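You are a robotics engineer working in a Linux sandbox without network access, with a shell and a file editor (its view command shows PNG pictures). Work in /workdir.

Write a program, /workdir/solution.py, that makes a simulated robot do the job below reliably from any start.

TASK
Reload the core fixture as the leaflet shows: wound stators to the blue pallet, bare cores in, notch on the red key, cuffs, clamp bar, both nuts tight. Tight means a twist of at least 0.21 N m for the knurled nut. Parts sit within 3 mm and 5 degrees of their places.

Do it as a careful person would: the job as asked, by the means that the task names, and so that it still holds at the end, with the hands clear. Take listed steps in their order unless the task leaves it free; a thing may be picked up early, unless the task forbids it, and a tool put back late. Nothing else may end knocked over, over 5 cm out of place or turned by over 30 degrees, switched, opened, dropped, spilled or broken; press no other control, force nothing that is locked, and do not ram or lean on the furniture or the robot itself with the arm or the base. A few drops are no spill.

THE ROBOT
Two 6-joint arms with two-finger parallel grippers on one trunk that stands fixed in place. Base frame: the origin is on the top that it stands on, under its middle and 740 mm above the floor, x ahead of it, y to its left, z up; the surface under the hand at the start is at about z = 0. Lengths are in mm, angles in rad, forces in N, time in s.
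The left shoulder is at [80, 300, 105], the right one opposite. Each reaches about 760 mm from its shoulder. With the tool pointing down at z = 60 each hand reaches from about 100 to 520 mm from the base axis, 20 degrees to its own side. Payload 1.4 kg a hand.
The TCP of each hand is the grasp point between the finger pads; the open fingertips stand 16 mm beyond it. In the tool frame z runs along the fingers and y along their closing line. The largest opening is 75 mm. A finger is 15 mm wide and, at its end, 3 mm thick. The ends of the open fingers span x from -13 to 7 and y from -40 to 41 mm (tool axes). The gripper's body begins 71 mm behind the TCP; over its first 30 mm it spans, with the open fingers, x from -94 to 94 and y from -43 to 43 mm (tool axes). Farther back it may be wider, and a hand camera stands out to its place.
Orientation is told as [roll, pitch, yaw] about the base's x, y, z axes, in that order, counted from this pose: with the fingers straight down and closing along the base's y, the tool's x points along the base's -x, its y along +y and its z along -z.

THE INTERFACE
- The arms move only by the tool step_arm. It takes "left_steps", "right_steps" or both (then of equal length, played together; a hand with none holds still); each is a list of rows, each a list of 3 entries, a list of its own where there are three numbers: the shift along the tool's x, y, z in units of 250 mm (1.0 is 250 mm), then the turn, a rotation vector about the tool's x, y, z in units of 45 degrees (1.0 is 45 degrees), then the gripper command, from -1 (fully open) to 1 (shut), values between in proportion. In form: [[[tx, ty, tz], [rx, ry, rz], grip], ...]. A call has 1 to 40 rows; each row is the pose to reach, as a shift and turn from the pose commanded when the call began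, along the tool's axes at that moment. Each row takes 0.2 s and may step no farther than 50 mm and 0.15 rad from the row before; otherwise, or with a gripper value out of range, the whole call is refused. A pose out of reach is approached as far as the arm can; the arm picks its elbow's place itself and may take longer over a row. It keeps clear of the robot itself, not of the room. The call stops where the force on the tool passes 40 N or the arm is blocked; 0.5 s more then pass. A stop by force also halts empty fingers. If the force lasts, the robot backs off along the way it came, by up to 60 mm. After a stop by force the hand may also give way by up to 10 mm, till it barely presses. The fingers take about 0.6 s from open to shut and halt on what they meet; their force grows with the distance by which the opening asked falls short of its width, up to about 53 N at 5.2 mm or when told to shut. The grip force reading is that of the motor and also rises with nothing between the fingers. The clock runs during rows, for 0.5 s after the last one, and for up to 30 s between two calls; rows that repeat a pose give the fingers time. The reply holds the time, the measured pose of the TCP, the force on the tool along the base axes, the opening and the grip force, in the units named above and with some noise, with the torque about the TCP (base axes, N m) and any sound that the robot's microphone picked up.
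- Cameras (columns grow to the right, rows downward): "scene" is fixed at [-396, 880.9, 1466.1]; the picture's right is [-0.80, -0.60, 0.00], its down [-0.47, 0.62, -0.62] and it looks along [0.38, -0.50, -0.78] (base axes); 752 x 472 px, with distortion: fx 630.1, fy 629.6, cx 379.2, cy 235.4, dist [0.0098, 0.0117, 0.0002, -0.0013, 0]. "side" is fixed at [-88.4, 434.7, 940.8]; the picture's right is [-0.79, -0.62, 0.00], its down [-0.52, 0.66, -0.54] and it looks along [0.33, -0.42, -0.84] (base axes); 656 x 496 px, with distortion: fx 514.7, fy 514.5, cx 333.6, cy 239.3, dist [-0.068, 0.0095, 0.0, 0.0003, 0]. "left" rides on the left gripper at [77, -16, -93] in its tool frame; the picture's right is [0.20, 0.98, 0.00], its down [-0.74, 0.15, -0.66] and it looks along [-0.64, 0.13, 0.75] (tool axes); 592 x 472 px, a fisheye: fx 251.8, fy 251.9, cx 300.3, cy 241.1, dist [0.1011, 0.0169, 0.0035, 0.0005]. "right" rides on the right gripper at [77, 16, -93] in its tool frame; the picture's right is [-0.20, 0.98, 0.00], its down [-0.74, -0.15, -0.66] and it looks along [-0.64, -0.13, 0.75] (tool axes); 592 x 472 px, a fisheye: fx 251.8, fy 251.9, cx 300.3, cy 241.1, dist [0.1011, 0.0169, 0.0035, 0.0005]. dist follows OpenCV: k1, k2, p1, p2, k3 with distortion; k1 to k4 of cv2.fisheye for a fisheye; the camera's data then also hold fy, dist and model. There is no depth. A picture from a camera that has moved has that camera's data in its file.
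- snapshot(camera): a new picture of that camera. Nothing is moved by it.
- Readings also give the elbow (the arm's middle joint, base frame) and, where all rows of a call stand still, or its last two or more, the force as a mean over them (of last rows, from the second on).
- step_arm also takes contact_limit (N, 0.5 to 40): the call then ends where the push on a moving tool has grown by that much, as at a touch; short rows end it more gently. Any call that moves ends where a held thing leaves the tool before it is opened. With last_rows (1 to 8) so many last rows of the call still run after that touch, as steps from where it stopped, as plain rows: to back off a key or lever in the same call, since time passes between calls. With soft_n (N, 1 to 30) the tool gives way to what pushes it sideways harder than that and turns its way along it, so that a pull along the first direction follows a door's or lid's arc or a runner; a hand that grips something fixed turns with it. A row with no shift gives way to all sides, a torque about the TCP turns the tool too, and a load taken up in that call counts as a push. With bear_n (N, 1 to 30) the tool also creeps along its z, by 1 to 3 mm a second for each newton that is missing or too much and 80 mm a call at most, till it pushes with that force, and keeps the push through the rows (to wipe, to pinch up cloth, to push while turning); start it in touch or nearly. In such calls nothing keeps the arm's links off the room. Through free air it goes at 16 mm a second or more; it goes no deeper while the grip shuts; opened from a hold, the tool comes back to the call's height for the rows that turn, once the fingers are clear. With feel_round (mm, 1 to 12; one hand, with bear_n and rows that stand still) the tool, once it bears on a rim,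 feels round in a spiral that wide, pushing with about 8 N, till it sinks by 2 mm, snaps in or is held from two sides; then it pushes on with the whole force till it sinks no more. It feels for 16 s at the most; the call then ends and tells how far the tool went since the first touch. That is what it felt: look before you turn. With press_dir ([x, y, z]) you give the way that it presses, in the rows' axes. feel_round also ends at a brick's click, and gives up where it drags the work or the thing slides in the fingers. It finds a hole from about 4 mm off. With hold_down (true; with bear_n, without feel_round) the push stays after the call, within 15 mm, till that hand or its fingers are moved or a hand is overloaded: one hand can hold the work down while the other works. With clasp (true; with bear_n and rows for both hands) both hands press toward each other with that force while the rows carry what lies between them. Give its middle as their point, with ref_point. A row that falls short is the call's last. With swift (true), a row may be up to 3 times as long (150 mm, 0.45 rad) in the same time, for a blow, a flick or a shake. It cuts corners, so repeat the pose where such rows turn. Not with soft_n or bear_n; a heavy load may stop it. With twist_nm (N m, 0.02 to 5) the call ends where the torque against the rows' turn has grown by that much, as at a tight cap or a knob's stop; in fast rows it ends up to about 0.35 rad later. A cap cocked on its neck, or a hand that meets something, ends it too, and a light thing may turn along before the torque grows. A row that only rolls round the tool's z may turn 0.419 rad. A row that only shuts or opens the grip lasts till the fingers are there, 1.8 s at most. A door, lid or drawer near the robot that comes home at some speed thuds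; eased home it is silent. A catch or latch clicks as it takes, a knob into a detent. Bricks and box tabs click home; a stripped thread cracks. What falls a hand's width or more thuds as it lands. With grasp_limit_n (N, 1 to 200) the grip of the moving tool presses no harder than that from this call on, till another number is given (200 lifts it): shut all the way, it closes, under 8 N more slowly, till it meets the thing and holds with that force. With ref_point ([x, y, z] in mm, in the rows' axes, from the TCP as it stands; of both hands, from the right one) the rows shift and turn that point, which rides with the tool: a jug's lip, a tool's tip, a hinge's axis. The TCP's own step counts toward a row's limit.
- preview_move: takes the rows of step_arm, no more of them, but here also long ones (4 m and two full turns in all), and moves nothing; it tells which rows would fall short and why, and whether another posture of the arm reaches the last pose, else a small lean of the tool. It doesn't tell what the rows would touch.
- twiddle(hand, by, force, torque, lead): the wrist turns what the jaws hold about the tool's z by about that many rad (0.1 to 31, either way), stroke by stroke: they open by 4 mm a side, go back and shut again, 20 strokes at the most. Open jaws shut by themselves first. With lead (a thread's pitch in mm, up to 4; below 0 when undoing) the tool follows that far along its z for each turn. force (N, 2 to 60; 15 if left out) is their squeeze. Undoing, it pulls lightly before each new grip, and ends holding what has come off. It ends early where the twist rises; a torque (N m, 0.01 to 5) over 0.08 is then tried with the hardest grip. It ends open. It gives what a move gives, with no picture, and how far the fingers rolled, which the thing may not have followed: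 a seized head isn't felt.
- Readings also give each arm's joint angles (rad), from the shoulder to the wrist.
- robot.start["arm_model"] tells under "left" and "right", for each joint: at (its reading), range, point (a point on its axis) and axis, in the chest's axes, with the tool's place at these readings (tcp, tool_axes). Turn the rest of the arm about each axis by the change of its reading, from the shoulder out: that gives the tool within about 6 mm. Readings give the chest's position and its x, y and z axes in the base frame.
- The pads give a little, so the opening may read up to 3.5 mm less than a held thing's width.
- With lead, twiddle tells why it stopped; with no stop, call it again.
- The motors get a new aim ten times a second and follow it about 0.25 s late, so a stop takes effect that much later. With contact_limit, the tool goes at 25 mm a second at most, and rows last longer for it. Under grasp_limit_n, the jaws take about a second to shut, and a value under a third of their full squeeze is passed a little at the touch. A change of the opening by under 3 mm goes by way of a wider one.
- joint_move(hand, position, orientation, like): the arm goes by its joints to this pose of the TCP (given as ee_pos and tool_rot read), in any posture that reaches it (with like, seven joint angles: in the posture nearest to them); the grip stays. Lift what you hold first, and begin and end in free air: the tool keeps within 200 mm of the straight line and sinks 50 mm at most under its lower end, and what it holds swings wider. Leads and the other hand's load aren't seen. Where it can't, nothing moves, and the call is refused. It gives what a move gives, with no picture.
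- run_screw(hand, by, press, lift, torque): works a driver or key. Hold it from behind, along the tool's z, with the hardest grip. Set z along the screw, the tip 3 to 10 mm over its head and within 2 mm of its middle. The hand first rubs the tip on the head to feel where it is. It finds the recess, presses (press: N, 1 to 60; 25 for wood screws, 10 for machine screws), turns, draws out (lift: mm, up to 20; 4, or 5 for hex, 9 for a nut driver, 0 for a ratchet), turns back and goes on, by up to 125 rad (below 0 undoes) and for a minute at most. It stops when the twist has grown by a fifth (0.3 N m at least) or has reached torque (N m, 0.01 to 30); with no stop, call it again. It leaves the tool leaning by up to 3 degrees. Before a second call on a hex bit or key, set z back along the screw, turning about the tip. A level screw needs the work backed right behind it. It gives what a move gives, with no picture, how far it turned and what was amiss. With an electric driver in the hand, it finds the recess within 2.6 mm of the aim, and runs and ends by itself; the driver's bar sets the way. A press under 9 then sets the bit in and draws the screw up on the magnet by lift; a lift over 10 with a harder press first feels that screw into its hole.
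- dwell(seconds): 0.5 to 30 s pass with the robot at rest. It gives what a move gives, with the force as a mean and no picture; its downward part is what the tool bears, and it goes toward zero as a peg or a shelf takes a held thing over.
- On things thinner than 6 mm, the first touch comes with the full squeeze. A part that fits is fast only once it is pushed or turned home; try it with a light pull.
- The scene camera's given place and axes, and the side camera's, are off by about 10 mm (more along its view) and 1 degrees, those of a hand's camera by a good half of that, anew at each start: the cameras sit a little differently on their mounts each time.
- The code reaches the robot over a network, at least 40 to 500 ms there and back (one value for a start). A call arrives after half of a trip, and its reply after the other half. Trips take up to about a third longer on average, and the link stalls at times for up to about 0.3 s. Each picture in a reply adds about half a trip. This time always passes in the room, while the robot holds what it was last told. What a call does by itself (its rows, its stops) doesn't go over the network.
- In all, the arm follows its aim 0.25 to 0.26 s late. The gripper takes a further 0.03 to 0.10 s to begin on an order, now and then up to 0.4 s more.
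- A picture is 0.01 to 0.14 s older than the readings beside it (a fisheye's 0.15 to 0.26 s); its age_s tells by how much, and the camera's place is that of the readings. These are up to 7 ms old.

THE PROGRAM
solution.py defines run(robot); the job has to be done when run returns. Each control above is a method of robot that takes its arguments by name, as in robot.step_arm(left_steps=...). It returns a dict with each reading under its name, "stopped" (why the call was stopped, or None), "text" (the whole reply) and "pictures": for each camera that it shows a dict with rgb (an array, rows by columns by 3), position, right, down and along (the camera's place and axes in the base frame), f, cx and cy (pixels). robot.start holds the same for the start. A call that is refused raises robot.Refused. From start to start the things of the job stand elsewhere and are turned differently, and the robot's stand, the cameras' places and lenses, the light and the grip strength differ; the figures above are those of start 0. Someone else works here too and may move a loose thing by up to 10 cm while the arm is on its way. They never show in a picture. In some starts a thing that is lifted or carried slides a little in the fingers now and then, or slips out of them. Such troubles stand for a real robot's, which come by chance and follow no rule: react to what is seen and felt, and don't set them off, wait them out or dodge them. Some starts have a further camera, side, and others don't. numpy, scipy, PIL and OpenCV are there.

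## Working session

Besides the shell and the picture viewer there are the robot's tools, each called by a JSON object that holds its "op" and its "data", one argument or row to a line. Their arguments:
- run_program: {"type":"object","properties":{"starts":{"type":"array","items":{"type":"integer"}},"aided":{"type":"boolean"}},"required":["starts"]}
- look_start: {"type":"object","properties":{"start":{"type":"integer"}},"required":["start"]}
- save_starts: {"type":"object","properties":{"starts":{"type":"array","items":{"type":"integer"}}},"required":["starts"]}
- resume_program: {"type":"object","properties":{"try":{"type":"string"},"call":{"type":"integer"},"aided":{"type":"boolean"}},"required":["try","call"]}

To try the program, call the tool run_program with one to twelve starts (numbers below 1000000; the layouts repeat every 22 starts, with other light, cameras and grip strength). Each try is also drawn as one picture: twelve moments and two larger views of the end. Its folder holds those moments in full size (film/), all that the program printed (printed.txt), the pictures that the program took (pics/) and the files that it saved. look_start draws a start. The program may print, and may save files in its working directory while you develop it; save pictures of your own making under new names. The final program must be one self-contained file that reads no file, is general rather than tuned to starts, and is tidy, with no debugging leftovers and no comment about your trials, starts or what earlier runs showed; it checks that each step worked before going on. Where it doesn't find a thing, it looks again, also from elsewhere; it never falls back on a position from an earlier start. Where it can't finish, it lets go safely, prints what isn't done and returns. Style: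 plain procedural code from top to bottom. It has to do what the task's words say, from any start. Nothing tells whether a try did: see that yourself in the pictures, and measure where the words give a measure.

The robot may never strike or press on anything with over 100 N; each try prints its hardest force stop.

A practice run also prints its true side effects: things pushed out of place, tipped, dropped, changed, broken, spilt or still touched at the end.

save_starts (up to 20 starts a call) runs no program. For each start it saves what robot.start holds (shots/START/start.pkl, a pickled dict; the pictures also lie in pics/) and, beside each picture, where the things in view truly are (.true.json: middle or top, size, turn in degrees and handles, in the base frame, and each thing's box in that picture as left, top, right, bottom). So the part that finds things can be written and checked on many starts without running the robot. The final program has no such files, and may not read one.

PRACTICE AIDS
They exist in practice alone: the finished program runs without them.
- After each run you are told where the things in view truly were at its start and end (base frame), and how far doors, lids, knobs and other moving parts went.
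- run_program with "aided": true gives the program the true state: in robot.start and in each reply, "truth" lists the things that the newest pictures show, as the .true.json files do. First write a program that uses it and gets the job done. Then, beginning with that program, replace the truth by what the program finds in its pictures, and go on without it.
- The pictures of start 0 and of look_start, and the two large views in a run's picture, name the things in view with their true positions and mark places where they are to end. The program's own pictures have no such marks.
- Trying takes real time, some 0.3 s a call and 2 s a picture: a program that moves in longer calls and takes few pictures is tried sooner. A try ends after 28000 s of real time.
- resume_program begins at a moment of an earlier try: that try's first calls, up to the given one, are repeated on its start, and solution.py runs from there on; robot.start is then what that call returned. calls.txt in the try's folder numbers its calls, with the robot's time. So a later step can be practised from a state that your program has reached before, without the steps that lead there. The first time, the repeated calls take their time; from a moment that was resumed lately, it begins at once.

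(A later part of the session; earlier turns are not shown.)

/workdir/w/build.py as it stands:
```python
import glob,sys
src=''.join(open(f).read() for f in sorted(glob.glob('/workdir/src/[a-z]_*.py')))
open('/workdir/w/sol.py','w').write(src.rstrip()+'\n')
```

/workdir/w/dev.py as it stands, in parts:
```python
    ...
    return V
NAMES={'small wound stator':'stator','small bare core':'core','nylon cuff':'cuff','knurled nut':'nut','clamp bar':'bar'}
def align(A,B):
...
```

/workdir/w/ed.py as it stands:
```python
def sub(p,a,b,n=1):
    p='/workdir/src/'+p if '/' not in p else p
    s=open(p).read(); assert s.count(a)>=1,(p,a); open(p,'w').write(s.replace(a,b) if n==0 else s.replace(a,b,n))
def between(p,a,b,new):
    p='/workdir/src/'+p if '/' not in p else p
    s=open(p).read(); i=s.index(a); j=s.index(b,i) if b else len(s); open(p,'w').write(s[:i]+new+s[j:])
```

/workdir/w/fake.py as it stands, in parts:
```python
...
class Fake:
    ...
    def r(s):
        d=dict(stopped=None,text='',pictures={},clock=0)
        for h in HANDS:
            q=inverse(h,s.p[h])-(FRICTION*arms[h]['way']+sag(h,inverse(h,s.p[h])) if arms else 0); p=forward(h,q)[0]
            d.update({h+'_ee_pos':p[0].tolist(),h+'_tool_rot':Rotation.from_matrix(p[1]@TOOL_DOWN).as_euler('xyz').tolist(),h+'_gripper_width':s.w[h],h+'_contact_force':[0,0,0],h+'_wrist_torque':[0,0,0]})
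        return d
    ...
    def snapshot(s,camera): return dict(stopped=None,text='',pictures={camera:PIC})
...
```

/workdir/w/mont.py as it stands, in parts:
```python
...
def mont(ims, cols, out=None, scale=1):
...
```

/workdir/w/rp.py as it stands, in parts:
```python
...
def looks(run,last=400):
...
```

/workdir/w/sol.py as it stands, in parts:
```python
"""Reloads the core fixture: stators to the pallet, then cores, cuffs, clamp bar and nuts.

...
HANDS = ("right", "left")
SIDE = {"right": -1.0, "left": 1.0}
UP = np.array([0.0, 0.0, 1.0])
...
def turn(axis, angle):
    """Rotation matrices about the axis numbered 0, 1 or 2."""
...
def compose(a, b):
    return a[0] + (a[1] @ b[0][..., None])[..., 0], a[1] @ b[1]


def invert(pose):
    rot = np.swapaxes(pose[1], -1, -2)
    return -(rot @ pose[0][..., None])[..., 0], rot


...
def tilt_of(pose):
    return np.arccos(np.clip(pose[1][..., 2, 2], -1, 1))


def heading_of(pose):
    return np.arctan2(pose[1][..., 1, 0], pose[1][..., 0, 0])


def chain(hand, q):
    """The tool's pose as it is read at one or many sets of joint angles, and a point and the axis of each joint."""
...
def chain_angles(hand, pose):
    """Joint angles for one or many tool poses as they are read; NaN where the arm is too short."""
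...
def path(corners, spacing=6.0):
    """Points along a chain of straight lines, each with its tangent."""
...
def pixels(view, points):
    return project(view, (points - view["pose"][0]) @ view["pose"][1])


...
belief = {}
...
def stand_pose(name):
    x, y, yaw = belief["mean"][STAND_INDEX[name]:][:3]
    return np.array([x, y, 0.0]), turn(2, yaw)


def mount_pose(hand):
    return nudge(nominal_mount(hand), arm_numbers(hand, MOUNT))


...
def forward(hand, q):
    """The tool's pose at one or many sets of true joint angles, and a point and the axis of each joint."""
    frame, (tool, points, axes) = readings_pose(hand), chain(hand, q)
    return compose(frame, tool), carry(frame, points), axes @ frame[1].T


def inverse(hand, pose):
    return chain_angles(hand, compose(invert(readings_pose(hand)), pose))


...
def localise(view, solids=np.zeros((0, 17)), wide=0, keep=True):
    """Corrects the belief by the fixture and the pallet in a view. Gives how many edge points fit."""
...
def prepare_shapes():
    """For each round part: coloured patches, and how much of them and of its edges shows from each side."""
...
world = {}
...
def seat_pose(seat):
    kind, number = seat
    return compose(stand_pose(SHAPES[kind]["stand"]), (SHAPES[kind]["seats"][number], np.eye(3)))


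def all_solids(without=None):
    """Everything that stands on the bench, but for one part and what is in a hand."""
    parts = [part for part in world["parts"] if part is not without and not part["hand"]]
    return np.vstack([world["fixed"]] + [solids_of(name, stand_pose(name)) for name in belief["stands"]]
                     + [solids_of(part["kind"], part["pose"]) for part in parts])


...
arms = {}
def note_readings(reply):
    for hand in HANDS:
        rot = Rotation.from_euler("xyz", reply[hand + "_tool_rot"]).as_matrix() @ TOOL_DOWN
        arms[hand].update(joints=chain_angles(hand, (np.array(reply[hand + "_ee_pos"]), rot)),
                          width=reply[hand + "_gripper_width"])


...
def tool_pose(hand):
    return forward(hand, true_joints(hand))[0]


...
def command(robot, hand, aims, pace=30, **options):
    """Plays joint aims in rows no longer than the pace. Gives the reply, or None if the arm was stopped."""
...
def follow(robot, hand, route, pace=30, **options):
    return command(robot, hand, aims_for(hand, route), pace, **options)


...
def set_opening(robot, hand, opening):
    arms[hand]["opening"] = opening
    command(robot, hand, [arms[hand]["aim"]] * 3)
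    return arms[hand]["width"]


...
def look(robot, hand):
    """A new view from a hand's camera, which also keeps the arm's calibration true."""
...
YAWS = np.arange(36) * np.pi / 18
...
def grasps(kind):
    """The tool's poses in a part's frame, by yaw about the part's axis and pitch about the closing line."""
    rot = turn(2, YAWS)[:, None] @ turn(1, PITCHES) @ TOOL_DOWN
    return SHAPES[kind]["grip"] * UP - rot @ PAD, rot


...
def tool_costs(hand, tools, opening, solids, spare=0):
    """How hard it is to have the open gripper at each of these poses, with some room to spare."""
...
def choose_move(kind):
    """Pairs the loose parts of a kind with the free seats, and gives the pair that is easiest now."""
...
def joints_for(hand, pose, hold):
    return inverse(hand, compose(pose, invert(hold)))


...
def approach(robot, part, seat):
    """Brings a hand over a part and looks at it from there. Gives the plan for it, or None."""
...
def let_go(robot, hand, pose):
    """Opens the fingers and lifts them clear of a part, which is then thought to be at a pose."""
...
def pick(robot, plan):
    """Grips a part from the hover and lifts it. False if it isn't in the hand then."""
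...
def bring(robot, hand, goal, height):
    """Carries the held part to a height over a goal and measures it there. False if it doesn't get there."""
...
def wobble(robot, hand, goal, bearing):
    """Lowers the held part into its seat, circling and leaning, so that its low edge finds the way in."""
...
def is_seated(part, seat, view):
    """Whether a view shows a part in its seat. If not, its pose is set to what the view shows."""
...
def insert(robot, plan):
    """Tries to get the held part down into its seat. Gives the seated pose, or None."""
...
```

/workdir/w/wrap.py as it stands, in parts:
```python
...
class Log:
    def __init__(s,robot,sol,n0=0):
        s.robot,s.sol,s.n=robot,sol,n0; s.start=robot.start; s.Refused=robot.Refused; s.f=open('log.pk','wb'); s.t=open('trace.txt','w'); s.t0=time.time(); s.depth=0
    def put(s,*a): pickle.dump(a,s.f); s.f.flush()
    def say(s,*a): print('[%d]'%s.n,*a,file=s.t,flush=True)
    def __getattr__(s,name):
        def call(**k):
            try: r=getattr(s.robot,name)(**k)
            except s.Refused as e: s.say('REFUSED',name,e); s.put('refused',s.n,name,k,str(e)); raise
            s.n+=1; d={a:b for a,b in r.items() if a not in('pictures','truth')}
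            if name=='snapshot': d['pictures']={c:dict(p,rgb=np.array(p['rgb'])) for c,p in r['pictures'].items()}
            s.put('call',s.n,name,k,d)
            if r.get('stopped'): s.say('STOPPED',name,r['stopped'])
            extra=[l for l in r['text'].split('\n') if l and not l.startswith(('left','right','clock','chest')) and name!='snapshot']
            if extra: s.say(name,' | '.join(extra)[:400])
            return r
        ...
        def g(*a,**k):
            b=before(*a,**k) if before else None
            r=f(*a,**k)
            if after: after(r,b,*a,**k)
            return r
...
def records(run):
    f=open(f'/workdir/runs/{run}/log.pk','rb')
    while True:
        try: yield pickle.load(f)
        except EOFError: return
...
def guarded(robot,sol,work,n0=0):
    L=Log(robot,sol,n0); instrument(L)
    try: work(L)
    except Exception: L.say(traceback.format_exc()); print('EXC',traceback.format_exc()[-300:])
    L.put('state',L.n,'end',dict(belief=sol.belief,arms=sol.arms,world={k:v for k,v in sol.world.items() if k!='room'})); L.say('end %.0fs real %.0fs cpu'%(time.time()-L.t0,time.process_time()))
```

View /workdir/w/a.png

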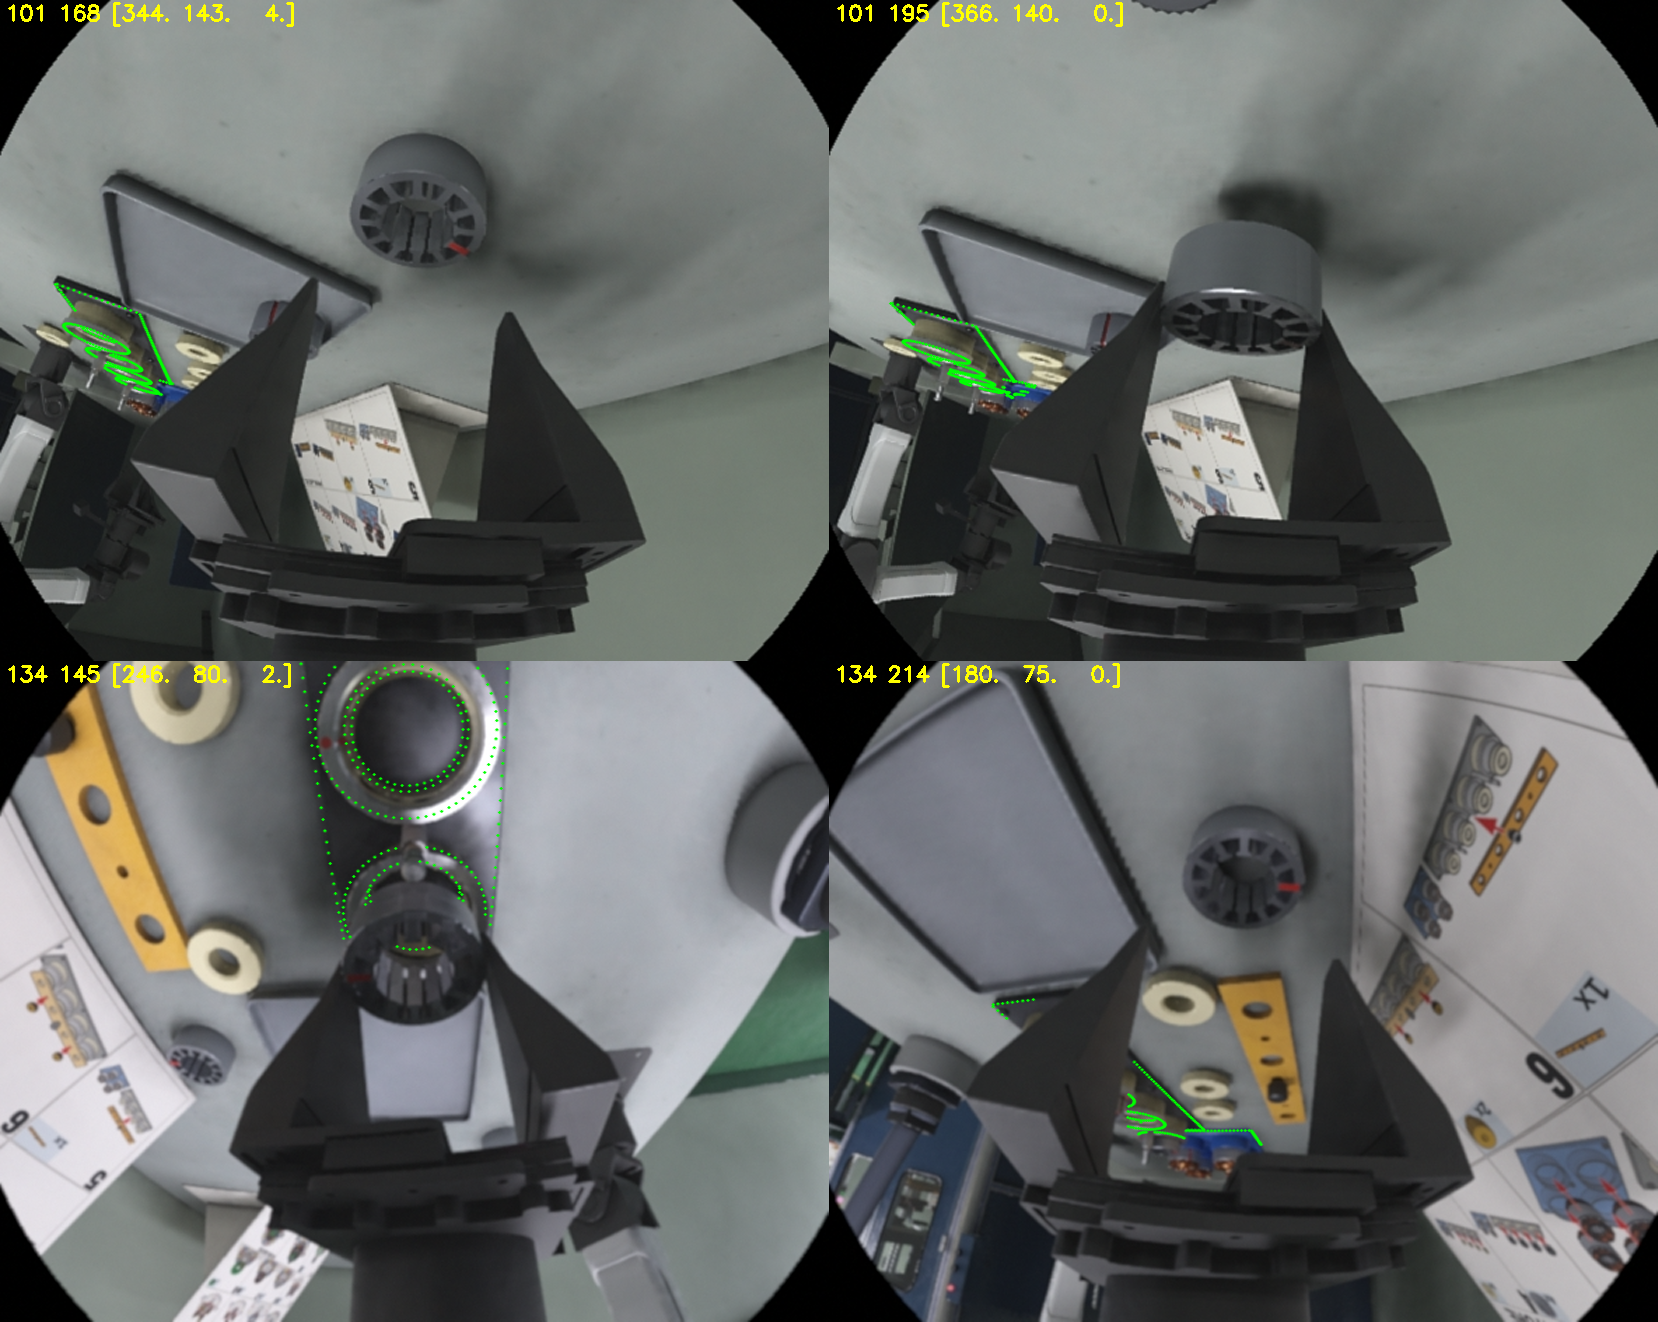

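```bash
cd /workdir
awk '/SEATED bar/{f=1} f' runs/015_start110/trace.txt | cut -c1-260 | head -50; grep -n "twiddle" runs/015_start110/calls.txt | head; tail -3 runs/015_start110/calls.txt; cat w/ins.py | head -40
```

```text
[229] SEATED bar tight 0.88 free 0.88 [-0.3  0.5  0.5] [ 0.1  0.1 -0. ] tw-0.0
[229] plan nut [ 506.1 -356.2    8.5] t0 y35 right c5 seat ('nut', 1) th0.0 
[231]  find True s0.75 d [0.4 1.4 0.5] r [-0.  0.  0.] t0 loc[176. 125.   3.]
[231] plan nut [ 506.5 -354.8    9. ] t0 y35 right c0 seat ('nut', 1) th0.0 
[233]  shut at [-1.5 -0.4  1.7]
[234]  width 26.9
[237]  hold s0.36 d [-2.9 -0.3  6.2] r [ 0.2 -0.8  0. ] loc[125.  96.   2.] now [-4.9  1.2 23.6] r[0 2 0]
[240]   wobble True [-1.6  0.7  5. ] r[0 0 0] F [-1.1  0.3  0.6] w26.8
[241] STOPPED twiddle the arm has no room for the strokes
[241] twiddle fingers rolled: 3.857 | strokes: 5 | stopped: the arm has no room for the strokes
[241]  tighten True [ 1.2 -1.7 -2.3] r[ -3   2 160]
[244]  find True s0.64 d [ 2.6 -2.2  2.7] r [-0.8 -0.2  0. ] t1 loc[208. 160.   1.]
[244] NOT SEATED nut tight 0.23 free 0.64 [ 2.6 -2.2  2.7] [-0.8 -0.2  0. ] tw-0.0
[244] plan nut [239.5   2.5  85.7] t1 y120 left c0 seat ('nut', 1) th0.0 
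[248]  find True s0.75 d [-4.8  1.9  0.8] r [-1.5  0.   0. ] t2 loc[259. 156.   2.]
[248] plan nut [234.7   4.4  86.5] t2 y120 left c-5 seat ('nut', 1) th0.0 
[250]  shut at [ 0.9 -0.3 -2.3]
[251]  width 26.9
[253] STOPPED step_arm stopped in row 3 (left hand): the force on the tool passed its limit at 50 N (the readings are from after the stop); the commanded pose is now the measured one
[253] step_arm stops so far: 1, the hardest at 50 N | stopped in row 3 (left hand): the force on the tool passed its limit at 50 N (the readings are from after the stop); the commanded pose is now the measured one
[253] BRING FAILED
[254] joint_move stops so far: 1, the hardest at 50 N
[255] STOPPED step_arm stopped in row 5 (left hand): the force on the tool passed its limit at 45 N (the readings are from after the stop); the commanded pose is now the measured one
[255] step_arm stops so far: 2, the hardest at 50 N | stopped in row 5 (left hand): the force on the tool passed its limit at 45 N (the readings are from after the stop); the commanded pose is now the measured one
[255] BRING FAILED
[256] joint_move stops so far: 2, the hardest at 50 N
[257] STOPPED step_arm stopped in row 5 (left hand): the force on the tool passed its limit at 47 N (the readings are from after the stop); the commanded pose is now the measured one
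[257] step_arm stops so far: 3, the hardest at 50 N | stopped in row 5 (left hand): the force on the tool passed its limit at 47 N (the readings are from after the stop); the commanded pose is now the measured one
[257] BRING FAILED
[258] joint_move stops so far: 3, the hardest at 50 N
[259] STOPPED step_arm stopped in row 5 (left hand): the force on the tool passed its limit at 43 N (the readings are from after the stop); the commanded pose is now the measured one
[259] step_arm stops so far: 4, the hardest at 50 N | stopped in row 5 (left hand): the force on the tool passed its limit at 43 N (the readings are from after the stop); the commanded pose is now the measured one
[259] BRING FAILED
[259] SET_DOWN
[259] SPARE_GOAL
[260] joint_move stops so far: 4, the hardest at 50 N
[261] STOPPED step_arm stopped in row 10 (left hand): the force on the tool passed its limit at 40 N (the readings are from after the stop); the commanded pose is now the measured one
[261] step_arm stops so far: 5, the hardest at 50 N | stopped in row 10 (left hand): the force on the tool passed its limit at 40 N (the readings are from after the stop); the commanded pose is now the measured one
[261] BRING FAILED
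[261] SPARE_GOAL
[262] joint_move stops so far: 5, the hardest at 50 N
[263] STOPPED step_arm stopped in row 6 (left hand): the arm was blocked; the commanded pose is now the measured one
[263] step_arm stops so far: 6, the hardest at 50 N | stopped in row 6 (left hand): the arm was blocked; the commanded pose is now the measured one
[263] BRING FAILED
[263] SPARE_GOAL
[264] joint_move stops so far: 6, the hardest at 50 N
[265] STOPPED step_arm stopped in row 6 (left hand): the arm was blocked; the commanded pose is now the measured one
[265] step_arm stops so far: 7, the hardest at 50 N | stopped in row 6 (left hand): the arm was blocked; the commanded pose is now the measured one
[265] BRING FAILED
[266] STOPPED step_arm stopped in row 1 (left hand): the force on the tool passed its limit at 40 N (the readings are from after the stop); the commanded pose is now the measured one
241:241 646.0 s twiddle
294:294 784.7 s twiddle
295:295 846.3 s twiddle
296:296 921.8 s twiddle
313 957.0 s step_arm
314 959.7 s step_arm
315 959.9 s snapshot
import sol, wrap, numpy as np
from sol import *
def experiment(robot,N,SEAT,hand,ENTRY,Z,names,offs):
  wrap.restore(sol,'012_start0',N)
  def work(L):
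    arm=arms[hand]; q0=arm['joints']; note_readings(robot.start); L.say('joint diff',(arm['joints']-q0)*1e3)
    now=compose(tool_pose(hand),arm['hold']); seat=seat_pose(SEAT); G=(seat[0]+Z*UP, turn(2,heading_of(now)) if SEAT[0]!='core' else seat[1])
    tool=tool_pose(hand)[1]; ex=unit(tool[:,0]*[1,1,0]); ey=cross(UP,ex)
    def J(h,off=np.zeros(3),tilt=np.zeros(3)): return joints_for(hand,(G[0]+h*UP+off,from_vector(tilt)@G[1]),arm['hold'])
    def rel():
        now=compose(tool_pose(hand),arm['hold']); return now[0]-G[0],np.degrees(to_vector(now[1]@G[1].T))
    def raw(q): return q-joint_error(hand,arm['way'])+FRICTION*arm['way']*[0,1,1,0,0,0]+sag(hand,q)
    def plain(o): follow(L,hand,[J(ENTRY+4,o)],8); return follow(L,hand,[J(-3,o)],4)
    def feel(o,r=4,n=8):
        follow(L,hand,[J(ENTRY+4,o)],8); follow(L,hand,[J(ENTRY-2,o)],4)
        d=(tool_pose(hand)[1].T@-UP).tolist(); rep=command(L,hand,[arm['aim']],bear_n=n,feel_round=r,press_dir=d)
        arm.update(aim=arm['joints']+sag(hand,arm['joints']),adrift=True); return rep
    def feel10(o): return feel(o,10,5)
    def helix(o,th=0.0,rho=8):
        t=ey*th; follow(L,hand,[J(ENTRY+7,o,t)],8); follow(L,hand,[J(ENTRY+4,o,t)],8); A=[]
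        for k in range(32):
            a=k*np.pi/4; A.append(raw(J(ENTRY+4-8*k/31,o+rho*(np.cos(a)*ex+np.sin(a)*ey),t)))
        for k in range(6):
            a=k*np.pi/4; s=1-(k+1)/6; A.append(raw(J(-3+(ENTRY-1)*s,o+s*rho*(np.cos(a)*ex+np.sin(a)*ey),t*s)))
        return command(L,hand,A)
    def helixt(o): return helix(o,0.08)
    def tilt(o,th=0.15):
        t=ey*th  # low side is +ex
        follow(L,hand,[J(ENTRY+9,o-4*ex,t)],8); follow(L,hand,[J(ENTRY+0.5,o-4*ex,t)],4)
        return command(L,hand,[raw(J(ENTRY,o+10*ex,t)),raw(J(ENTRY-3,o+10*ex,t/2)),raw(J(ENTRY-6,o+8*ex)),raw(J(-3,o+2*ex))],3)
    S=locals()
    for name in names:
        for x,y in offs:
            o=x*ex+y*ey; follow(L,hand,[J(ENTRY+14)],8)
            if arm['adrift']: regain_aim(L,hand)
            follow(L,hand,[J(ENTRY+22,o)],8); r=S[name](o); p,a=rel()
            L.say(name,(x,y),'->',np.array([p@ex,p@ey,p[2]]),a,'F',None if r is None else np.array(r[hand+'_contact_force']),'w',arm['width'])
        follow(L,hand,[J(ENTRY+14)],8); v=look(L,hand); h,s=track_part(SEAT[0],arm['hold'],[dict(v,pose=mount_pose(hand),clear=v['lit'])],NO_SOLIDS,(3,1.5,3,.03,.08,.05))
        L.say('hold change',h[0]-arm['hold'][0],np.degrees(to_vector(h[1]@arm['hold'][1].T)),'%.2f'%s)
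        if s>.3: arm['hold']=h
```

```bash
cd /workdir/w; for r in 110 100 134 101; do echo $r; grep -A8 "plan nut" ../runs/015_start$r/trace.txt | grep -E " hold " | cut -c1-110 | awk '!s[$3]++' | head -6; done; cat > t33.py <<'E'
from rp import *
def one(run,N):
    out=[]
    for v in looks(run,max(N)):
        localise(v,v['cover'])
        if v['n'] in N:
            v['belief']=copy.deepcopy(belief); v['mount']=mount_pose(v['hand']); out.append(v)
    return out
if __name__=='__main__':
    V=one('015_start110',[231,237,244,248]); ims=[]
    for v in V:
        belief.update(v['belief']); c=pixels(v,v['tool'][0]+v['tool'][1]@[0,0,16 if v['held'] else 60]); x,y=c.astype(int); ims.append(cv2.resize(v['rgb'][y-70:y+70,x-70:x+70,::-1],None,fx=3.4,fy=3.4,interpolation=cv2.INTER_CUBIC))
    mont(ims,4,'a.png')
E
python t33.py
```

```text
110
[237]  hold s0.36 d [-2.9 -0.3  6.2] r [ 0.2 -0.8  0. ] loc[125.  96.   2.] now [-4.9  1.2 23.6] r[0 2 0]
100
[282]  hold s0.52 d [-2.3 -0.3  0.2] r [-0.   1.4  0. ] loc[194. 149.   2.] now [-5.8  0.2 27.6] r[1 2 0]
[315]  hold s0.24 d [0. 0. 0.] r [0. 0. 0.] loc[217. 136.   1.] now [ 0.2 -3.3 28.7] r[-1  0  0]
134
[826]  hold s0.55 d [ 0.4 -0.6  1.1] r [-0.   0.7 -0. ] loc[211. 150.   1.] now [-4.9 -0.8 29.2] r[0 1 0]
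101
[1007]  hold s0.61 d [ 1.5 -0.1  3. ] r [ 0.1 -0.9  0. ] loc[159. 118.   1.] now [-3.3  3.2 27.7] r[-1  0  0]
[1027]  hold s0.56 d [-2.   0.   1.6] r [0.  0.7 0. ] loc[231. 163.   0.] now [-2.1 -3.  27.7] r[0 1 0]
```

View /workdir/w/a.png

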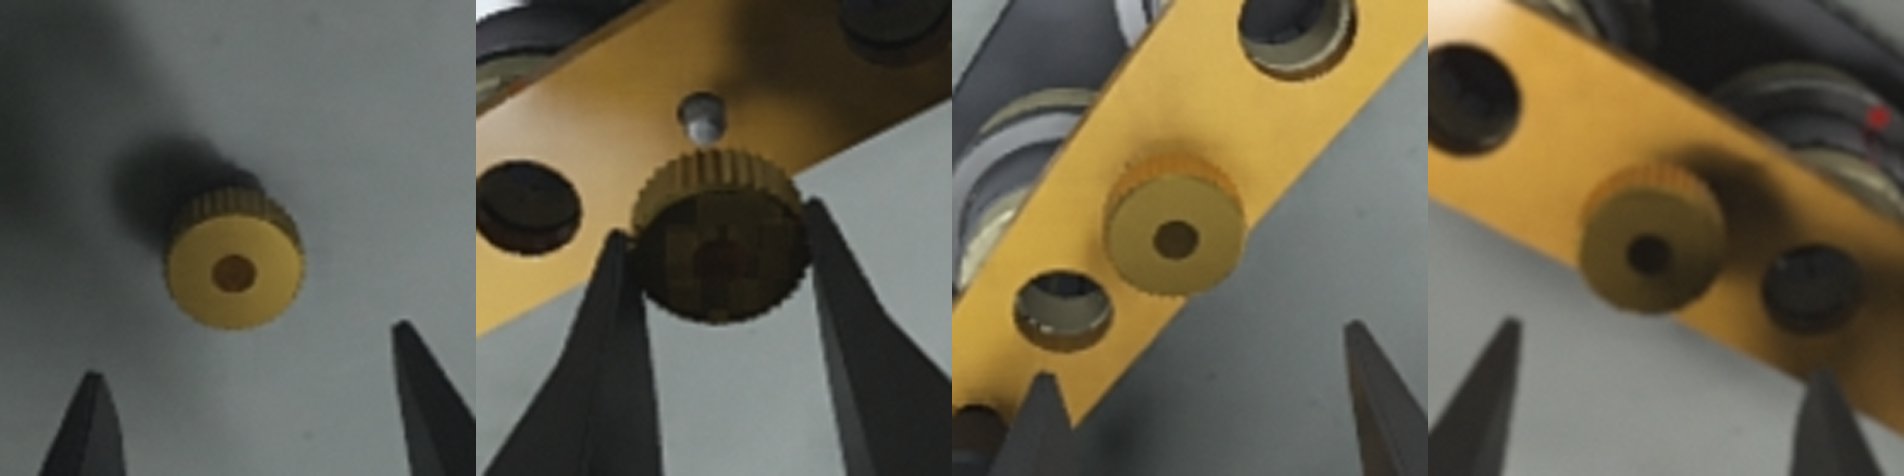

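```bash
cd /workdir/w; python - <<'E'
from ed import *
sub('/workdir/w/wrap.py',"        def call(**k):\n","        def call(**k):\n            if s.n>=s.cap: raise RuntimeError('call cap')\n")
sub('/workdir/w/wrap.py',"s.depth=0","s.depth=0; s.cap=n0+520; s.truth=None")
sub('/workdir/w/wrap.py',"            s.put('call',s.n,name,k,d)\n","            s.last=r; s.truth=r.get('truth'); d['truth']=s.truth and [t for t in s.truth if any(w in str(t.get('name')) for w in ('core','stator','cuff','knurled','clamp','pallet'))]\n            s.put('call',s.n,name,k,d)\n")
E
cat > t34.py <<'E'
from rp import *
run,N=sys.argv[1],int(sys.argv[2])
for v in looks(run,N): localise(v,v['cover'])
for r in records(run):
    if r[0]=='state' and r[1]==N: world.update(r[3]['world']); arms.update(r[3]['arms'])
for p in world['parts']:
    if p['seat']: p['pose']=seat_pose(p['seat'])
pickle.dump((belief,arms,world),open(f'st_{run}_{N}.pkl','wb')); print([(p['kind'],p['seat']) for p in world['parts']], stand_pose('fixture')[0])
for n in (0,1):
    for hand in HANDS:
        seat=seat_pose(('nut',n)); g=grasps('nut'); tools=compose(seat,(g[0][:,12],g[1][:,12])); c=tool_costs(hand,tools,44,all_solids()); q=inverse(hand,tools)
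        print(n,hand,c.round().clip(0,99).astype(int).tolist())
E
python t34.py 015_start110 229; python - <<'E'
import json,glob
print(open(sorted(glob.glob('/workdir/shots/0/pics/*side*.true.json'))[0]).read()[:1800])
E
```

```text
[('stator', ('stator', 2)), ('stator', ('stator', 3)), ('stator', ('stator', 1)), ('stator', ('stator', 0)), ('core', ('core', 0)), ('core', ('core', 3)), ('core', ('core', 2)), ('core', ('core', 1)), ('cuff', ('cuff', 0)), ('cuff', ('cuff', 2)), ('cuff', ('cuff', 3)), ('cuff', ('cuff', 1)), ('bar', ('bar', 0)), ('nut', None), ('nut', None)] [234.9 -79.4   0. ]
0 right [0, 0, 0, 0, 0, 0, 0, 0, 0, 0, 0, 0, 0, 0, 0, 0, 2, 99, 99, 99, 99, 99, 99, 99, 99, 99, 99, 99, 1, 0, 0, 0, 0, 0, 0, 0]
0 left [99, 99, 99, 99, 99, 99, 99, 99, 99, 99, 99, 99, 99, 99, 99, 99, 99, 99, 99, 99, 99, 99, 99, 99, 99, 99, 99, 99, 99, 99, 99, 99, 99, 99, 99, 99]
1 right [0, 0, 1, 1, 1, 1, 1, 1, 1, 1, 1, 0, 0, 0, 0, 0, 0, 0, 3, 99, 99, 99, 99, 99, 99, 99, 99, 99, 99, 99, 2, 0, 0, 0, 0, 0]
1 left [0, 0, 0, 0, 0, 0, 2, 99, 99, 99, 99, 99, 99, 99, 99, 99, 99, 99, 3, 0, 0, 0, 0, 0, 0, 0, 0, 0, 1, 1, 1, 1, 1, 1, 0, 0]
{"time_s": 0.0, "things": [{"name": "small wound stator", "centre": [166.0, -111.0, 25.0], "size": [56.0, 56.0, 49.0], "yaw": 169.0, "tilt": 0, "foot_top_z": [0.0, 49.0], "box": [386, 224, 413, 254]}, {"name": "small bare core", "centre": [286.0, 208.0, 17.0], "size": [56.0, 56.0, 25.0], "yaw": -22.0, "tilt": 0, "foot_top_z": [4.0, 29.0], "box": [261, 302, 271, 325]}, {"name": "nylon cuff", "centre": [326.0, 52.0, 9.0], "size": [52.0, 52.0, 17.0], "yaw": -103.0, "tilt": 0, "foot_top_z": [0.0, 17.0], "box": [280, 243, 305, 265]}, {"name": "small wound stator", "centre": [342.0, -258.0, 29.0], "size": [56.0, 56.0, 49.0], "yaw": 70.0, "tilt": 13, "foot_top_z": [-2.0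, 61.0], "box": [361, 144, 385, 172]}, {"name": "small bare core", "centre": [95.0, 128.0, 13.0], "size": [56.0, 56.0, 25.0], "yaw": -107.0, "tilt": 0, "foot_top_z": [0.0, 25.0], "box": [343, 329, 374, 361]}, {"name": "nylon cuff", "centre": [334.0, -27.0, 9.0], "size": [52.0, 52.0, 17.0], "yaw": 13.0, "tilt": 0, "foot_top_z": [0.0, 17.0], "box": [301, 217, 326, 239]}, {"name": "small wound stator", "centre": [466.0, -348.0, 25.0], "size": [56.0, 56.0, 49.0], "yaw": 11.0, "tilt": 0, "foot_top_z": [0.0, 49.0], "box": [343, 101, 366, 128]}, {"name": "small bare core", "centre": [474.0, 251.0, 13.0], "size": [56.0, 56.0, 25.0], "yaw": -158.0, "tilt": 0, "foot_top_z": [0.0, 25.0]}, {"name": "nylon cuff", "centre": [345.0, -202.0, 9.0], "size": [52.0, 52.0, 17.0], "yaw": 145.0, "tilt": 0, "foot_top_z": [0.0, 17.0], "box": [347, 166, 368, 186]}, {"name": "small wound stator", "centre": [350.0, -143.0, 25.0], "size": [56.0, 56.0, 49.0], "yaw": -112.0, "tilt": 0, "foot_top_z": [0.0, 49.0], "box": [327, 172, 353, 203]}, {"name": "small bare core", "centre": [189.0, 341.0, 13.0], "size": [56.0, 56.0, 25.0], "yaw": 109.0, 
```

```bash
cd /workdir/w; cat > nutx.py <<'E'
import sol, wrap, pickle, numpy as np
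from sol import *
def load(f):
    b,a,w=pickle.load(open('/workdir/w/'+f,'rb')); prepare_shapes(); belief.update(b); arms.update(a); world.update(w)
def stroke_for(hand, seat, hold):
    poses = (np.tile(seat_pose(seat)[0], (36, 1)), turn(2, YAWS))
    free = tool_costs(hand, compose(poses, invert(hold)), 44, all_solids()) < 5
    lengths = np.cumprod(free[(np.arange(36)[:, None] - np.arange(36)) % 36], 1).sum(1)
    return YAWS[lengths.argmax()] - np.arange(0, YAWS[lengths.max() - 1], 0.13)
def tn(L):
    T=L.truth or []; bar=[t for t in T if t['name']=='clamp bar']; o=[]
    for t in T:
        if t['name']=='knurled nut' and t['centre'][2]>40 and bar:
            d=turn(2,-np.radians(bar[0]['yaw']))@(np.array(t['centre'])-bar[0]['centre']); o.append('T[%.1f %.1f %s] y%d t%d'%(d[0],d[1],t['centre'][2],t['yaw'],t['tilt']))
    return ' '.join(o)
def report(L,tag,hand,seat,hold):
    r=L.last; arm=arms[hand]; now=compose(tool_pose(hand),hold)
    L.say(tag,now[0]-seat_pose(seat)[0],'tilt%.0f yaw%.0f'%(np.degrees(tilt_of(now)),np.degrees(heading_of(now))),'F',np.array(r[hand+'_contact_force']),'T',r[hand+'_wrist_torque'],'w%.1f g%.0f'%(arm['width'],r[hand+'_grasp_force']),'lag',((arm['aim']-arm['joints'])*1000).round().astype(int),tn(L))
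def work(L,limit=(25,200),twist=0.4):
    note_readings(L.start)
    for k in range(2):
        part,seat=choose_move('nut'); plan=approach(L,part,seat); assert plan and pick(L,plan); hand=plan['hand']; arm=arms[hand]; nominal=plan['hold']
        def P(h,yaws): return seat_pose(seat)[0]+np.multiply.outer(h+0*yaws,UP),turn(2,yaws)
        yaws=stroke_for(hand,seat,arm['hold']); L.say('stroke',yaws[[0,-1]])
        assert bring(L,hand,P(0,yaws[0]),32); report(L,'hover',hand,seat,arm['hold'])
        if arm['part']['score']<.45: arm['hold']=nominal
        wobble(L,hand,P(0,yaws[0]),0); report(L,'wobbled',hand,seat,arm['hold']); L.snapshot(camera=hand); L.say('   ',tn(L))
        ok=follow(L,hand,list(joints_for(hand,P(3,yaws),arm['hold'])),twist_nm=twist,grasp_limit_n=limit[k]); report(L,'first %s'%bool(ok),hand,seat,arm['hold'])
        follow(L,hand,[joints_for(hand,P(14,yaws[-1]),arm['hold'])],3); report(L,'pull',hand,seat,arm['hold'])
        follow(L,hand,[joints_for(hand,P(6,yaws[-1]),arm['hold'])],3); report(L,'back',hand,seat,arm['hold'])
        h=6.3; yaws=stroke_for(hand,seat,nominal); stops=0; arm['part']=None
        for s in range(16):
            set_opening(L,hand,44); at=heading_of(compose(tool_pose(hand),nominal)); back=yaws[:1+np.cos(yaws-at).argmax()][::-1]
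            follow(L,hand,list(joints_for(hand,P(h,back),nominal))); report(L,' open',hand,seat,nominal)
            if s%3==0 or stops: L.snapshot(camera=hand); L.say('   ',tn(L))
            set_opening(L,hand,0); a0=heading_of(compose(tool_pose(hand),nominal))
            if s<2: report(L,' shut',hand,seat,nominal)
            ok=follow(L,hand,list(joints_for(hand,P(np.maximum(h+(yaws-yaws[0])*1.25/6.28,0),yaws),nominal)),twist_nm=twist); by=(a0-heading_of(compose(tool_pose(hand),nominal))+.5)%(2*np.pi)-.5
            report(L,'turn %d %s by %.2f'%(s,bool(ok),by),hand,seat,nominal); h=max(0,h-by*1.25/6.28); stops+=not ok
            if stops==2: break
        if arm['adrift']:
            for extra in (0.02,0.04,0.06,0.08,0.12,0.2):
                aim=arm['joints'].copy(); aim[5]+=-SIDE[hand]*extra; command(L,hand,[aim,aim,aim]); report(L,' extra %.2f'%extra,hand,seat,nominal)
            command(L,hand,[arm['joints']])
        arm['part']=part; let_go(L,hand,P(0,yaws[0])); v=look(L,hand); L.say('   ',tn(L)); is_seated=sol.is_seated(part,seat,v); part['seat']=seat
E
cat > ../solution.py <<'E'
import os, sys, shutil
os.environ['OPENBLAS_NUM_THREADS']='1'
sys.path.insert(0,'/workdir/w')
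import sol, wrap, nutx
def run(robot):
    nutx.load('st_015_start110_229.pkl')
    def work(L):
        for n in ('approach','pick','bring','wobble','choose_move'): setattr(nutx,n,getattr(sol,n))
        nutx.work(L)
    wrap.guarded(robot,sol,work,229)
E
python build.py; cat fake.py | head -50; sed -n 228,231p ../runs/015_start110/calls.txt
```

```text
from dev import *
import wrap, os
class Fake:
    class Refused(Exception): pass
    def __init__(s):
        s.p={h:(np.array([398.,295*SIDE[h],118]),TOOL_DOWN.copy()) for h in HANDS}; s.w={h:75. for h in HANDS}; s.start=s.r(); s.rows=0
    def r(s):
        d=dict(stopped=None,text='',pictures={},clock=0)
        for h in HANDS:
            q=inverse(h,s.p[h])-(FRICTION*arms[h]['way']+sag(h,inverse(h,s.p[h])) if arms else 0); p=forward(h,q)[0]
            d.update({h+'_ee_pos':p[0].tolist(),h+'_tool_rot':Rotation.from_matrix(p[1]@TOOL_DOWN).as_euler('xyz').tolist(),h+'_gripper_width':s.w[h],h+'_contact_force':[0,0,0],h+'_wrist_torque':[0,0,0]})
        return d
    def step_arm(s,**k):
        for h in HANDS:
            R=k.get(h+'_steps')
            if not R: continue
            assert len(R)<=40; last=(np.zeros(3),np.eye(3)); s.rows+=len(R)
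            for t,r,g in R:
                n=(np.array(t)*250,from_vector(np.array(r)*np.pi/4)); assert norm(n[0]-last[0])<50 and norm(to_vector(n[1]@last[1].T))<.15 and abs(g)<=1; last=n
            s.p[h]=compose(s.p[h],last); s.w[h]=max((1-g)*37.5,SHAPES[s.L.plan['part']['kind']]['width']-1.5 if hasattr(s.L,'plan') and g==1 else 0)
        return s.r()
    def joint_move(s,hand,position,orientation): s.p[hand]=(np.array(position),Rotation.from_euler('xyz',orientation).as_matrix()@TOOL_DOWN); return s.r()
    def twiddle(s,**k): return dict(s.r(),text='twist rose',stopped='twist')
    def snapshot(s,camera): return dict(stopped=None,text='',pictures={camera:PIC})
PIC=[d for d in pickle.load(open('/workdir/runs/007_start112/log.pkl','rb')) if d['kind']=='snap' and d['h']=='right'][2]['pictures']['right']
def fmap(views):
    b,w=pickle.load(open(f'/workdir/w/map{sys.argv[1]}.pkl','rb')); belief.update(b); world.update(w); return True
def floc(view,*a,**k): aim_view(view); view['fit']=(0,0,0); return 0
sol.fit_part=lambda kind,pose,*a,**k:(pose,.9); sol.headed=lambda k,p,*a:p; sol.levelled=lambda k,p,s,*a:(p,s); sol.quality=lambda *a:.9; sol.map_bench=fmap; sol.localise=floc; sol.track_part=lambda kind,pose,*a,**k:(pose,.9)
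os.makedirs('/tmp/fk',exist_ok=True); os.chdir('/tmp/fk'); F=Fake()
def work(L): F.L=L; sol.run(L)
wrap.guarded(F,sol,work); print(F.rows,'rows')
228 578.4 s step_arm
229 578.6 s snapshot
230 585.8 s step_arm
231 585.9 s snapshot
```

```bash
cd /workdir/w; python - <<'E'
from ed import *
f='/workdir/w/fake.py'
sub(f,"q=inverse(h,s.p[h])-(FRICTION*arms[h]['way']+sag(h,inverse(h,s.p[h])) if arms else 0); p=forward(h,q)[0]","q=chain_angles(h,s.p[h])-(FRICTION*arms[h]['way']+sag(h,chain_angles(h,s.p[h])) if arms else 0); p=chain(h,q)[0]")
sub(f,"h+'_wrist_torque':[0,0,0]}","h+'_wrist_torque':[0,0,0],h+'_grasp_force':0}")
between(f,"os.makedirs('/tmp/fk'",None,"""os.makedirs('/tmp/fk',exist_ok=True); os.chdir('/tmp/fk')
if __name__=='__main__':
    F=Fake()
    def work(L): F.L=L; sol.run(L)
    wrap.guarded(F,sol,work); print(F.rows,'rows')
""")
E
python - <<'E'
import sys; sys.path.insert(0,'/workdir/w')
from fake import *
import nutx
nutx.load('st_015_start110_229.pkl'); F=Fake(); F.p={h:chain(h,arms[h]['aim'])[0] for h in HANDS}; F.start=F.r()
def work(L):
    F.L=L
    for n in ('approach','pick','bring','wobble','choose_move'): setattr(nutx,n,getattr(sol,n))
    nutx.work(L)
wrap.guarded(F,sol,work); print(F.rows)
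E
head -24 /tmp/fk/trace.txt | cut -c1-200; tail -3 /tmp/fk/trace.txt
```

```text
EXC .1f g%.0f'%(arm['width'],r[hand+'_grasp_force']),'lag',((arm['aim']-arm['joints'])*1000).round().astype(int),tn(L))
                                                                                                                               ~^^^^^^^^^^^^^^^^^^^^^^^
KeyError: 'right_contact_force'

67
[0] plan nut [ 506.1 -356.2    8.5] t0 y35 right c5 seat ('nut', 1) th0.0 
[2]  find True s0.90 d [0.  0.  0.5] r [0. 0. 0.] t0 loc[0 0 0]
[2] plan nut [ 506.1 -356.2    9. ] t0 y35 right c0 seat ('nut', 1) th0.0 
[4]  shut at [-0. -0. -0.]
[5]  width 26.5
[6] stroke [ 2.4 -1.7]
[8]  hold s0.90 d [0. 0. 0.] r [0. 0. 0.] loc[0 0 0] now [-0.  -0.1 32. ] r[   0    0 -131]
[8] Traceback (most recent call last):
  File "/workdir/w/wrap.py", line 92, in guarded
    try: work(L)
         ~~~~^^^
  File "<stdin>", line 8, in work
  File "/workdir/w/nutx.py", line 25, in work
    assert bring(L,hand,P(0,yaws[0]),32); report(L,'hover',hand,seat,arm['hold'])
                                          ~~~~~~^^^^^^^^^^^^^^^^^^^^^^^^^^^^^^^^^
  File "/workdir/w/nutx.py", line 18, in report
    L.say(tag,now[0]-seat_pose(seat)[0],'tilt%.0f yaw%.0f'%(np.degrees(tilt_of(now)),np.degrees(heading_of(now))),'F',np.array(r[hand+'_contact_force']),'T',r[hand+'_wrist_torque'],'w%.1f g%.0f'%(arm[
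                                                                                                                               ~^^^^^^^^^^^^^^^^^^^^^^^
KeyError: 'right_contact_force'

[8] end 4s real 6s cpu
KeyError: 'right_contact_force'

[8] end 4s real 6s cpu
```

```bash
cd /workdir/w; sed -i "s/s.last=r; s.truth/s.last=s.last if name=='snapshot' else r; s.truth/; s/s.truth=None/s.truth=s.last=None/" wrap.py; cat > fk2.py <<'E'
import sys; sys.path.insert(0,'/workdir/w')
from fake import *
import nutx
nutx.load('st_015_start110_229.pkl'); F=Fake(); F.p={h:chain(h,arms[h]['aim'])[0] for h in HANDS}; F.start=F.r()
def work(L):
    F.L=L
    for n in ('approach','pick','bring','wobble','choose_move'): setattr(nutx,n,getattr(sol,n))
    nutx.work(L)
wrap.guarded(F,sol,work); print(F.rows)
E
python fk2.py; sed -n 8,22p /tmp/fk/trace.txt | cut -c1-200; tail -3 /tmp/fk/trace.txt
```

```text
2835
[8] hover [-0.  -0.1 32. ] tilt0 yaw140 F [0 0 0] T [0, 0, 0] w26.5 g0 lag [  4  14  13 -11  -9  -2] 
[11]   wobble True [-0.1 -0.2  3. ] r[   0    0 -131] F [0 0 0] w26.5
[11] wobbled [-0.1 -0.2  3. ] tilt0 yaw140 F [0 0 0] T [0, 0, 0] w26.5 g0 lag [-2 -3 -3 -6 -9 -4] 
[12]     
[13] first True [-0.1 -0.2  3. ] tilt0 yaw-98 F [0 0 0] T [0, 0, 0] w26.5 g0 lag [  4 -18  13 -11  -5  11] 
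[14] pull [-0.1 -0.2 14. ] tilt0 yaw-98 F [0 0 0] T [0, 0, 0] w26.5 g0 lag [  3 -18 -15   9  -5  10] 
[15] back [-0.1 -0.2  6. ] tilt0 yaw-98 F [0 0 0] T [0, 0, 0] w26.5 g0 lag [  4 -13  13 -11  -5  11] 
[17]  open [-0.  -0.   6.3] tilt0 yaw140 F [0 0 0] T [0, 0, 0] w44.0 g0 lag [ -4 -16  14 -10  -5 -11] 
[18]     
[19]  shut [-0.  -0.   6.3] tilt0 yaw140 F [0 0 0] T [0, 0, 0] w26.5 g0 lag [ -4 -16  14 -10  -5 -11] 
[20] turn 0 True by 4.16 [-0.  -0.   5.5] tilt0 yaw-98 F [0 0 0] T [0, 0, 0] w26.5 g0 lag [  4 -16  14 -10   2  11] 
[22]  open [-0.  -0.   5.5] tilt0 yaw140 F [0 0 0] T [0, 0, 0] w44.0 g0 lag [ -4 -16  14 -10  -5 -11] 
[23]  shut [-0.  -0.   5.5] tilt0 yaw140 F [0 0 0] T [0, 0, 0] w26.5 g0 lag [ -4 -16  14 -10  -5 -11] 
[24] turn 1 True by 4.16 [-0.  -0.   4.6] tilt0 yaw-98 F [0 0 0] T [0, 0, 0] w26.5 g0 lag [  4 -16  14 -10   2  11] 
[26]  open [-0.  -0.   4.6] tilt0 yaw140 F [0 0 0] T [0, 0, 0] w44.0 g0 lag [ -4 -16  14 -10  -5 -11] 
[176]  find True s0.90 d [0. 0. 0.] r [0. 0. 0.] t0 loc[0 0 0]
[176] SEATED nut tight 0.90 free 0.90 [0. 0. 0.] [0. 0. 0.] tw0.0
[176] end 8s real 12s cpu
```

{"op": "resume_program", "data": {
  "try": "015_start110",
  "call": 229,
  "aided": true
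}}

```text
start 110: the program ran to its end; ended at 1055 s after 138 calls; force stops 0; side effects: none; picture: runs/016_start110/film.png
truly, at the start (base frame, mm): small wound stator middle [166.0, -111.0, 25.0], turned 169.0 degrees; small bare core middle [286.0, 208.0, 17.0], turned -22.0 degrees; nylon cuff middle [326.0, 52.0, 9.0], turned -103.0 degrees; small wound stator middle [342.0, -258.0, 29.0], turned 70.0 degrees; small bare core middle [95.0, 128.0, 13.0], turned -107.0 degrees; nylon cuff middle [334.0, -27.0, 9.0], turned 13.0 degrees; small wound stator middle [466.0, -348.0, 25.0], turned 11.0 degrees; small bare core middle [474.0, 251.0, 13.0], turned -158.0 degrees; nylon cuff middle [345.0, -202.0, 9.0], turned 145.0 degrees; small wound stator middle [350.0, -143.0, 25.0], turned -112.0 degrees; small bare core middle [189.0, 341.0, 13.0], turned 109.0 degrees; nylon cuff middle [151.0, -11.0, 9.0], turned -58.0 degrees; clamp bar middle [431.0, -88.0, 16.0], turned -88.0 degrees; knurled nut middle [189.0, -289.0, 9.0], turned 167.0 degrees; knurled nut middle [512.0, -359.0, 9.0], turned 128.0 degrees; mandrel nut middle [390.0, 445.0, 12.0], turned -90.0 degrees
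truly, at the end (base frame, mm): small wound stator middle [241.0, -394.0, 35.0], turned 121.0 degrees; small bare core middle [245.0, 46.0, 43.0], turned -90.0 degrees; nylon cuff middle [245.0, -122.0, 57.0], turned 1.0 degrees; small wound stator middle [319.0, -316.0, 35.0], turned 33.0 degrees; small bare core middle [245.0, -206.0, 43.0], turned -90.0 degrees; nylon cuff middle [244.0, 46.0, 58.0], turned -83.0 degrees; small wound stator middle [319.0, -394.0, 35.0], turned -138.0 degrees; small bare core middle [245.0, -122.0, 43.0], turned -90.0 degrees; nylon cuff middle [245.0, -206.0, 57.0], turned 68.0 degrees; small wound stator middle [241.0, -316.0, 35.0], turned -63.0 degrees; small bare core middle [245.0, -38.0, 43.0], turned -90.0 degrees; nylon cuff middle [245.0, -38.0, 57.0], turned -64.0 degrees; clamp bar middle [245.0, -79.0, 82.0], turned -90.0 degrees; knurled nut middle [245.0, -164.0, 83.0], turned -175.0 degrees; knurled nut middle [245.0, 4.0, 83.0], turned -106.0 degrees; blue pole middle [239.0, 473.0, 25.0], turned 180.0 degrees
```

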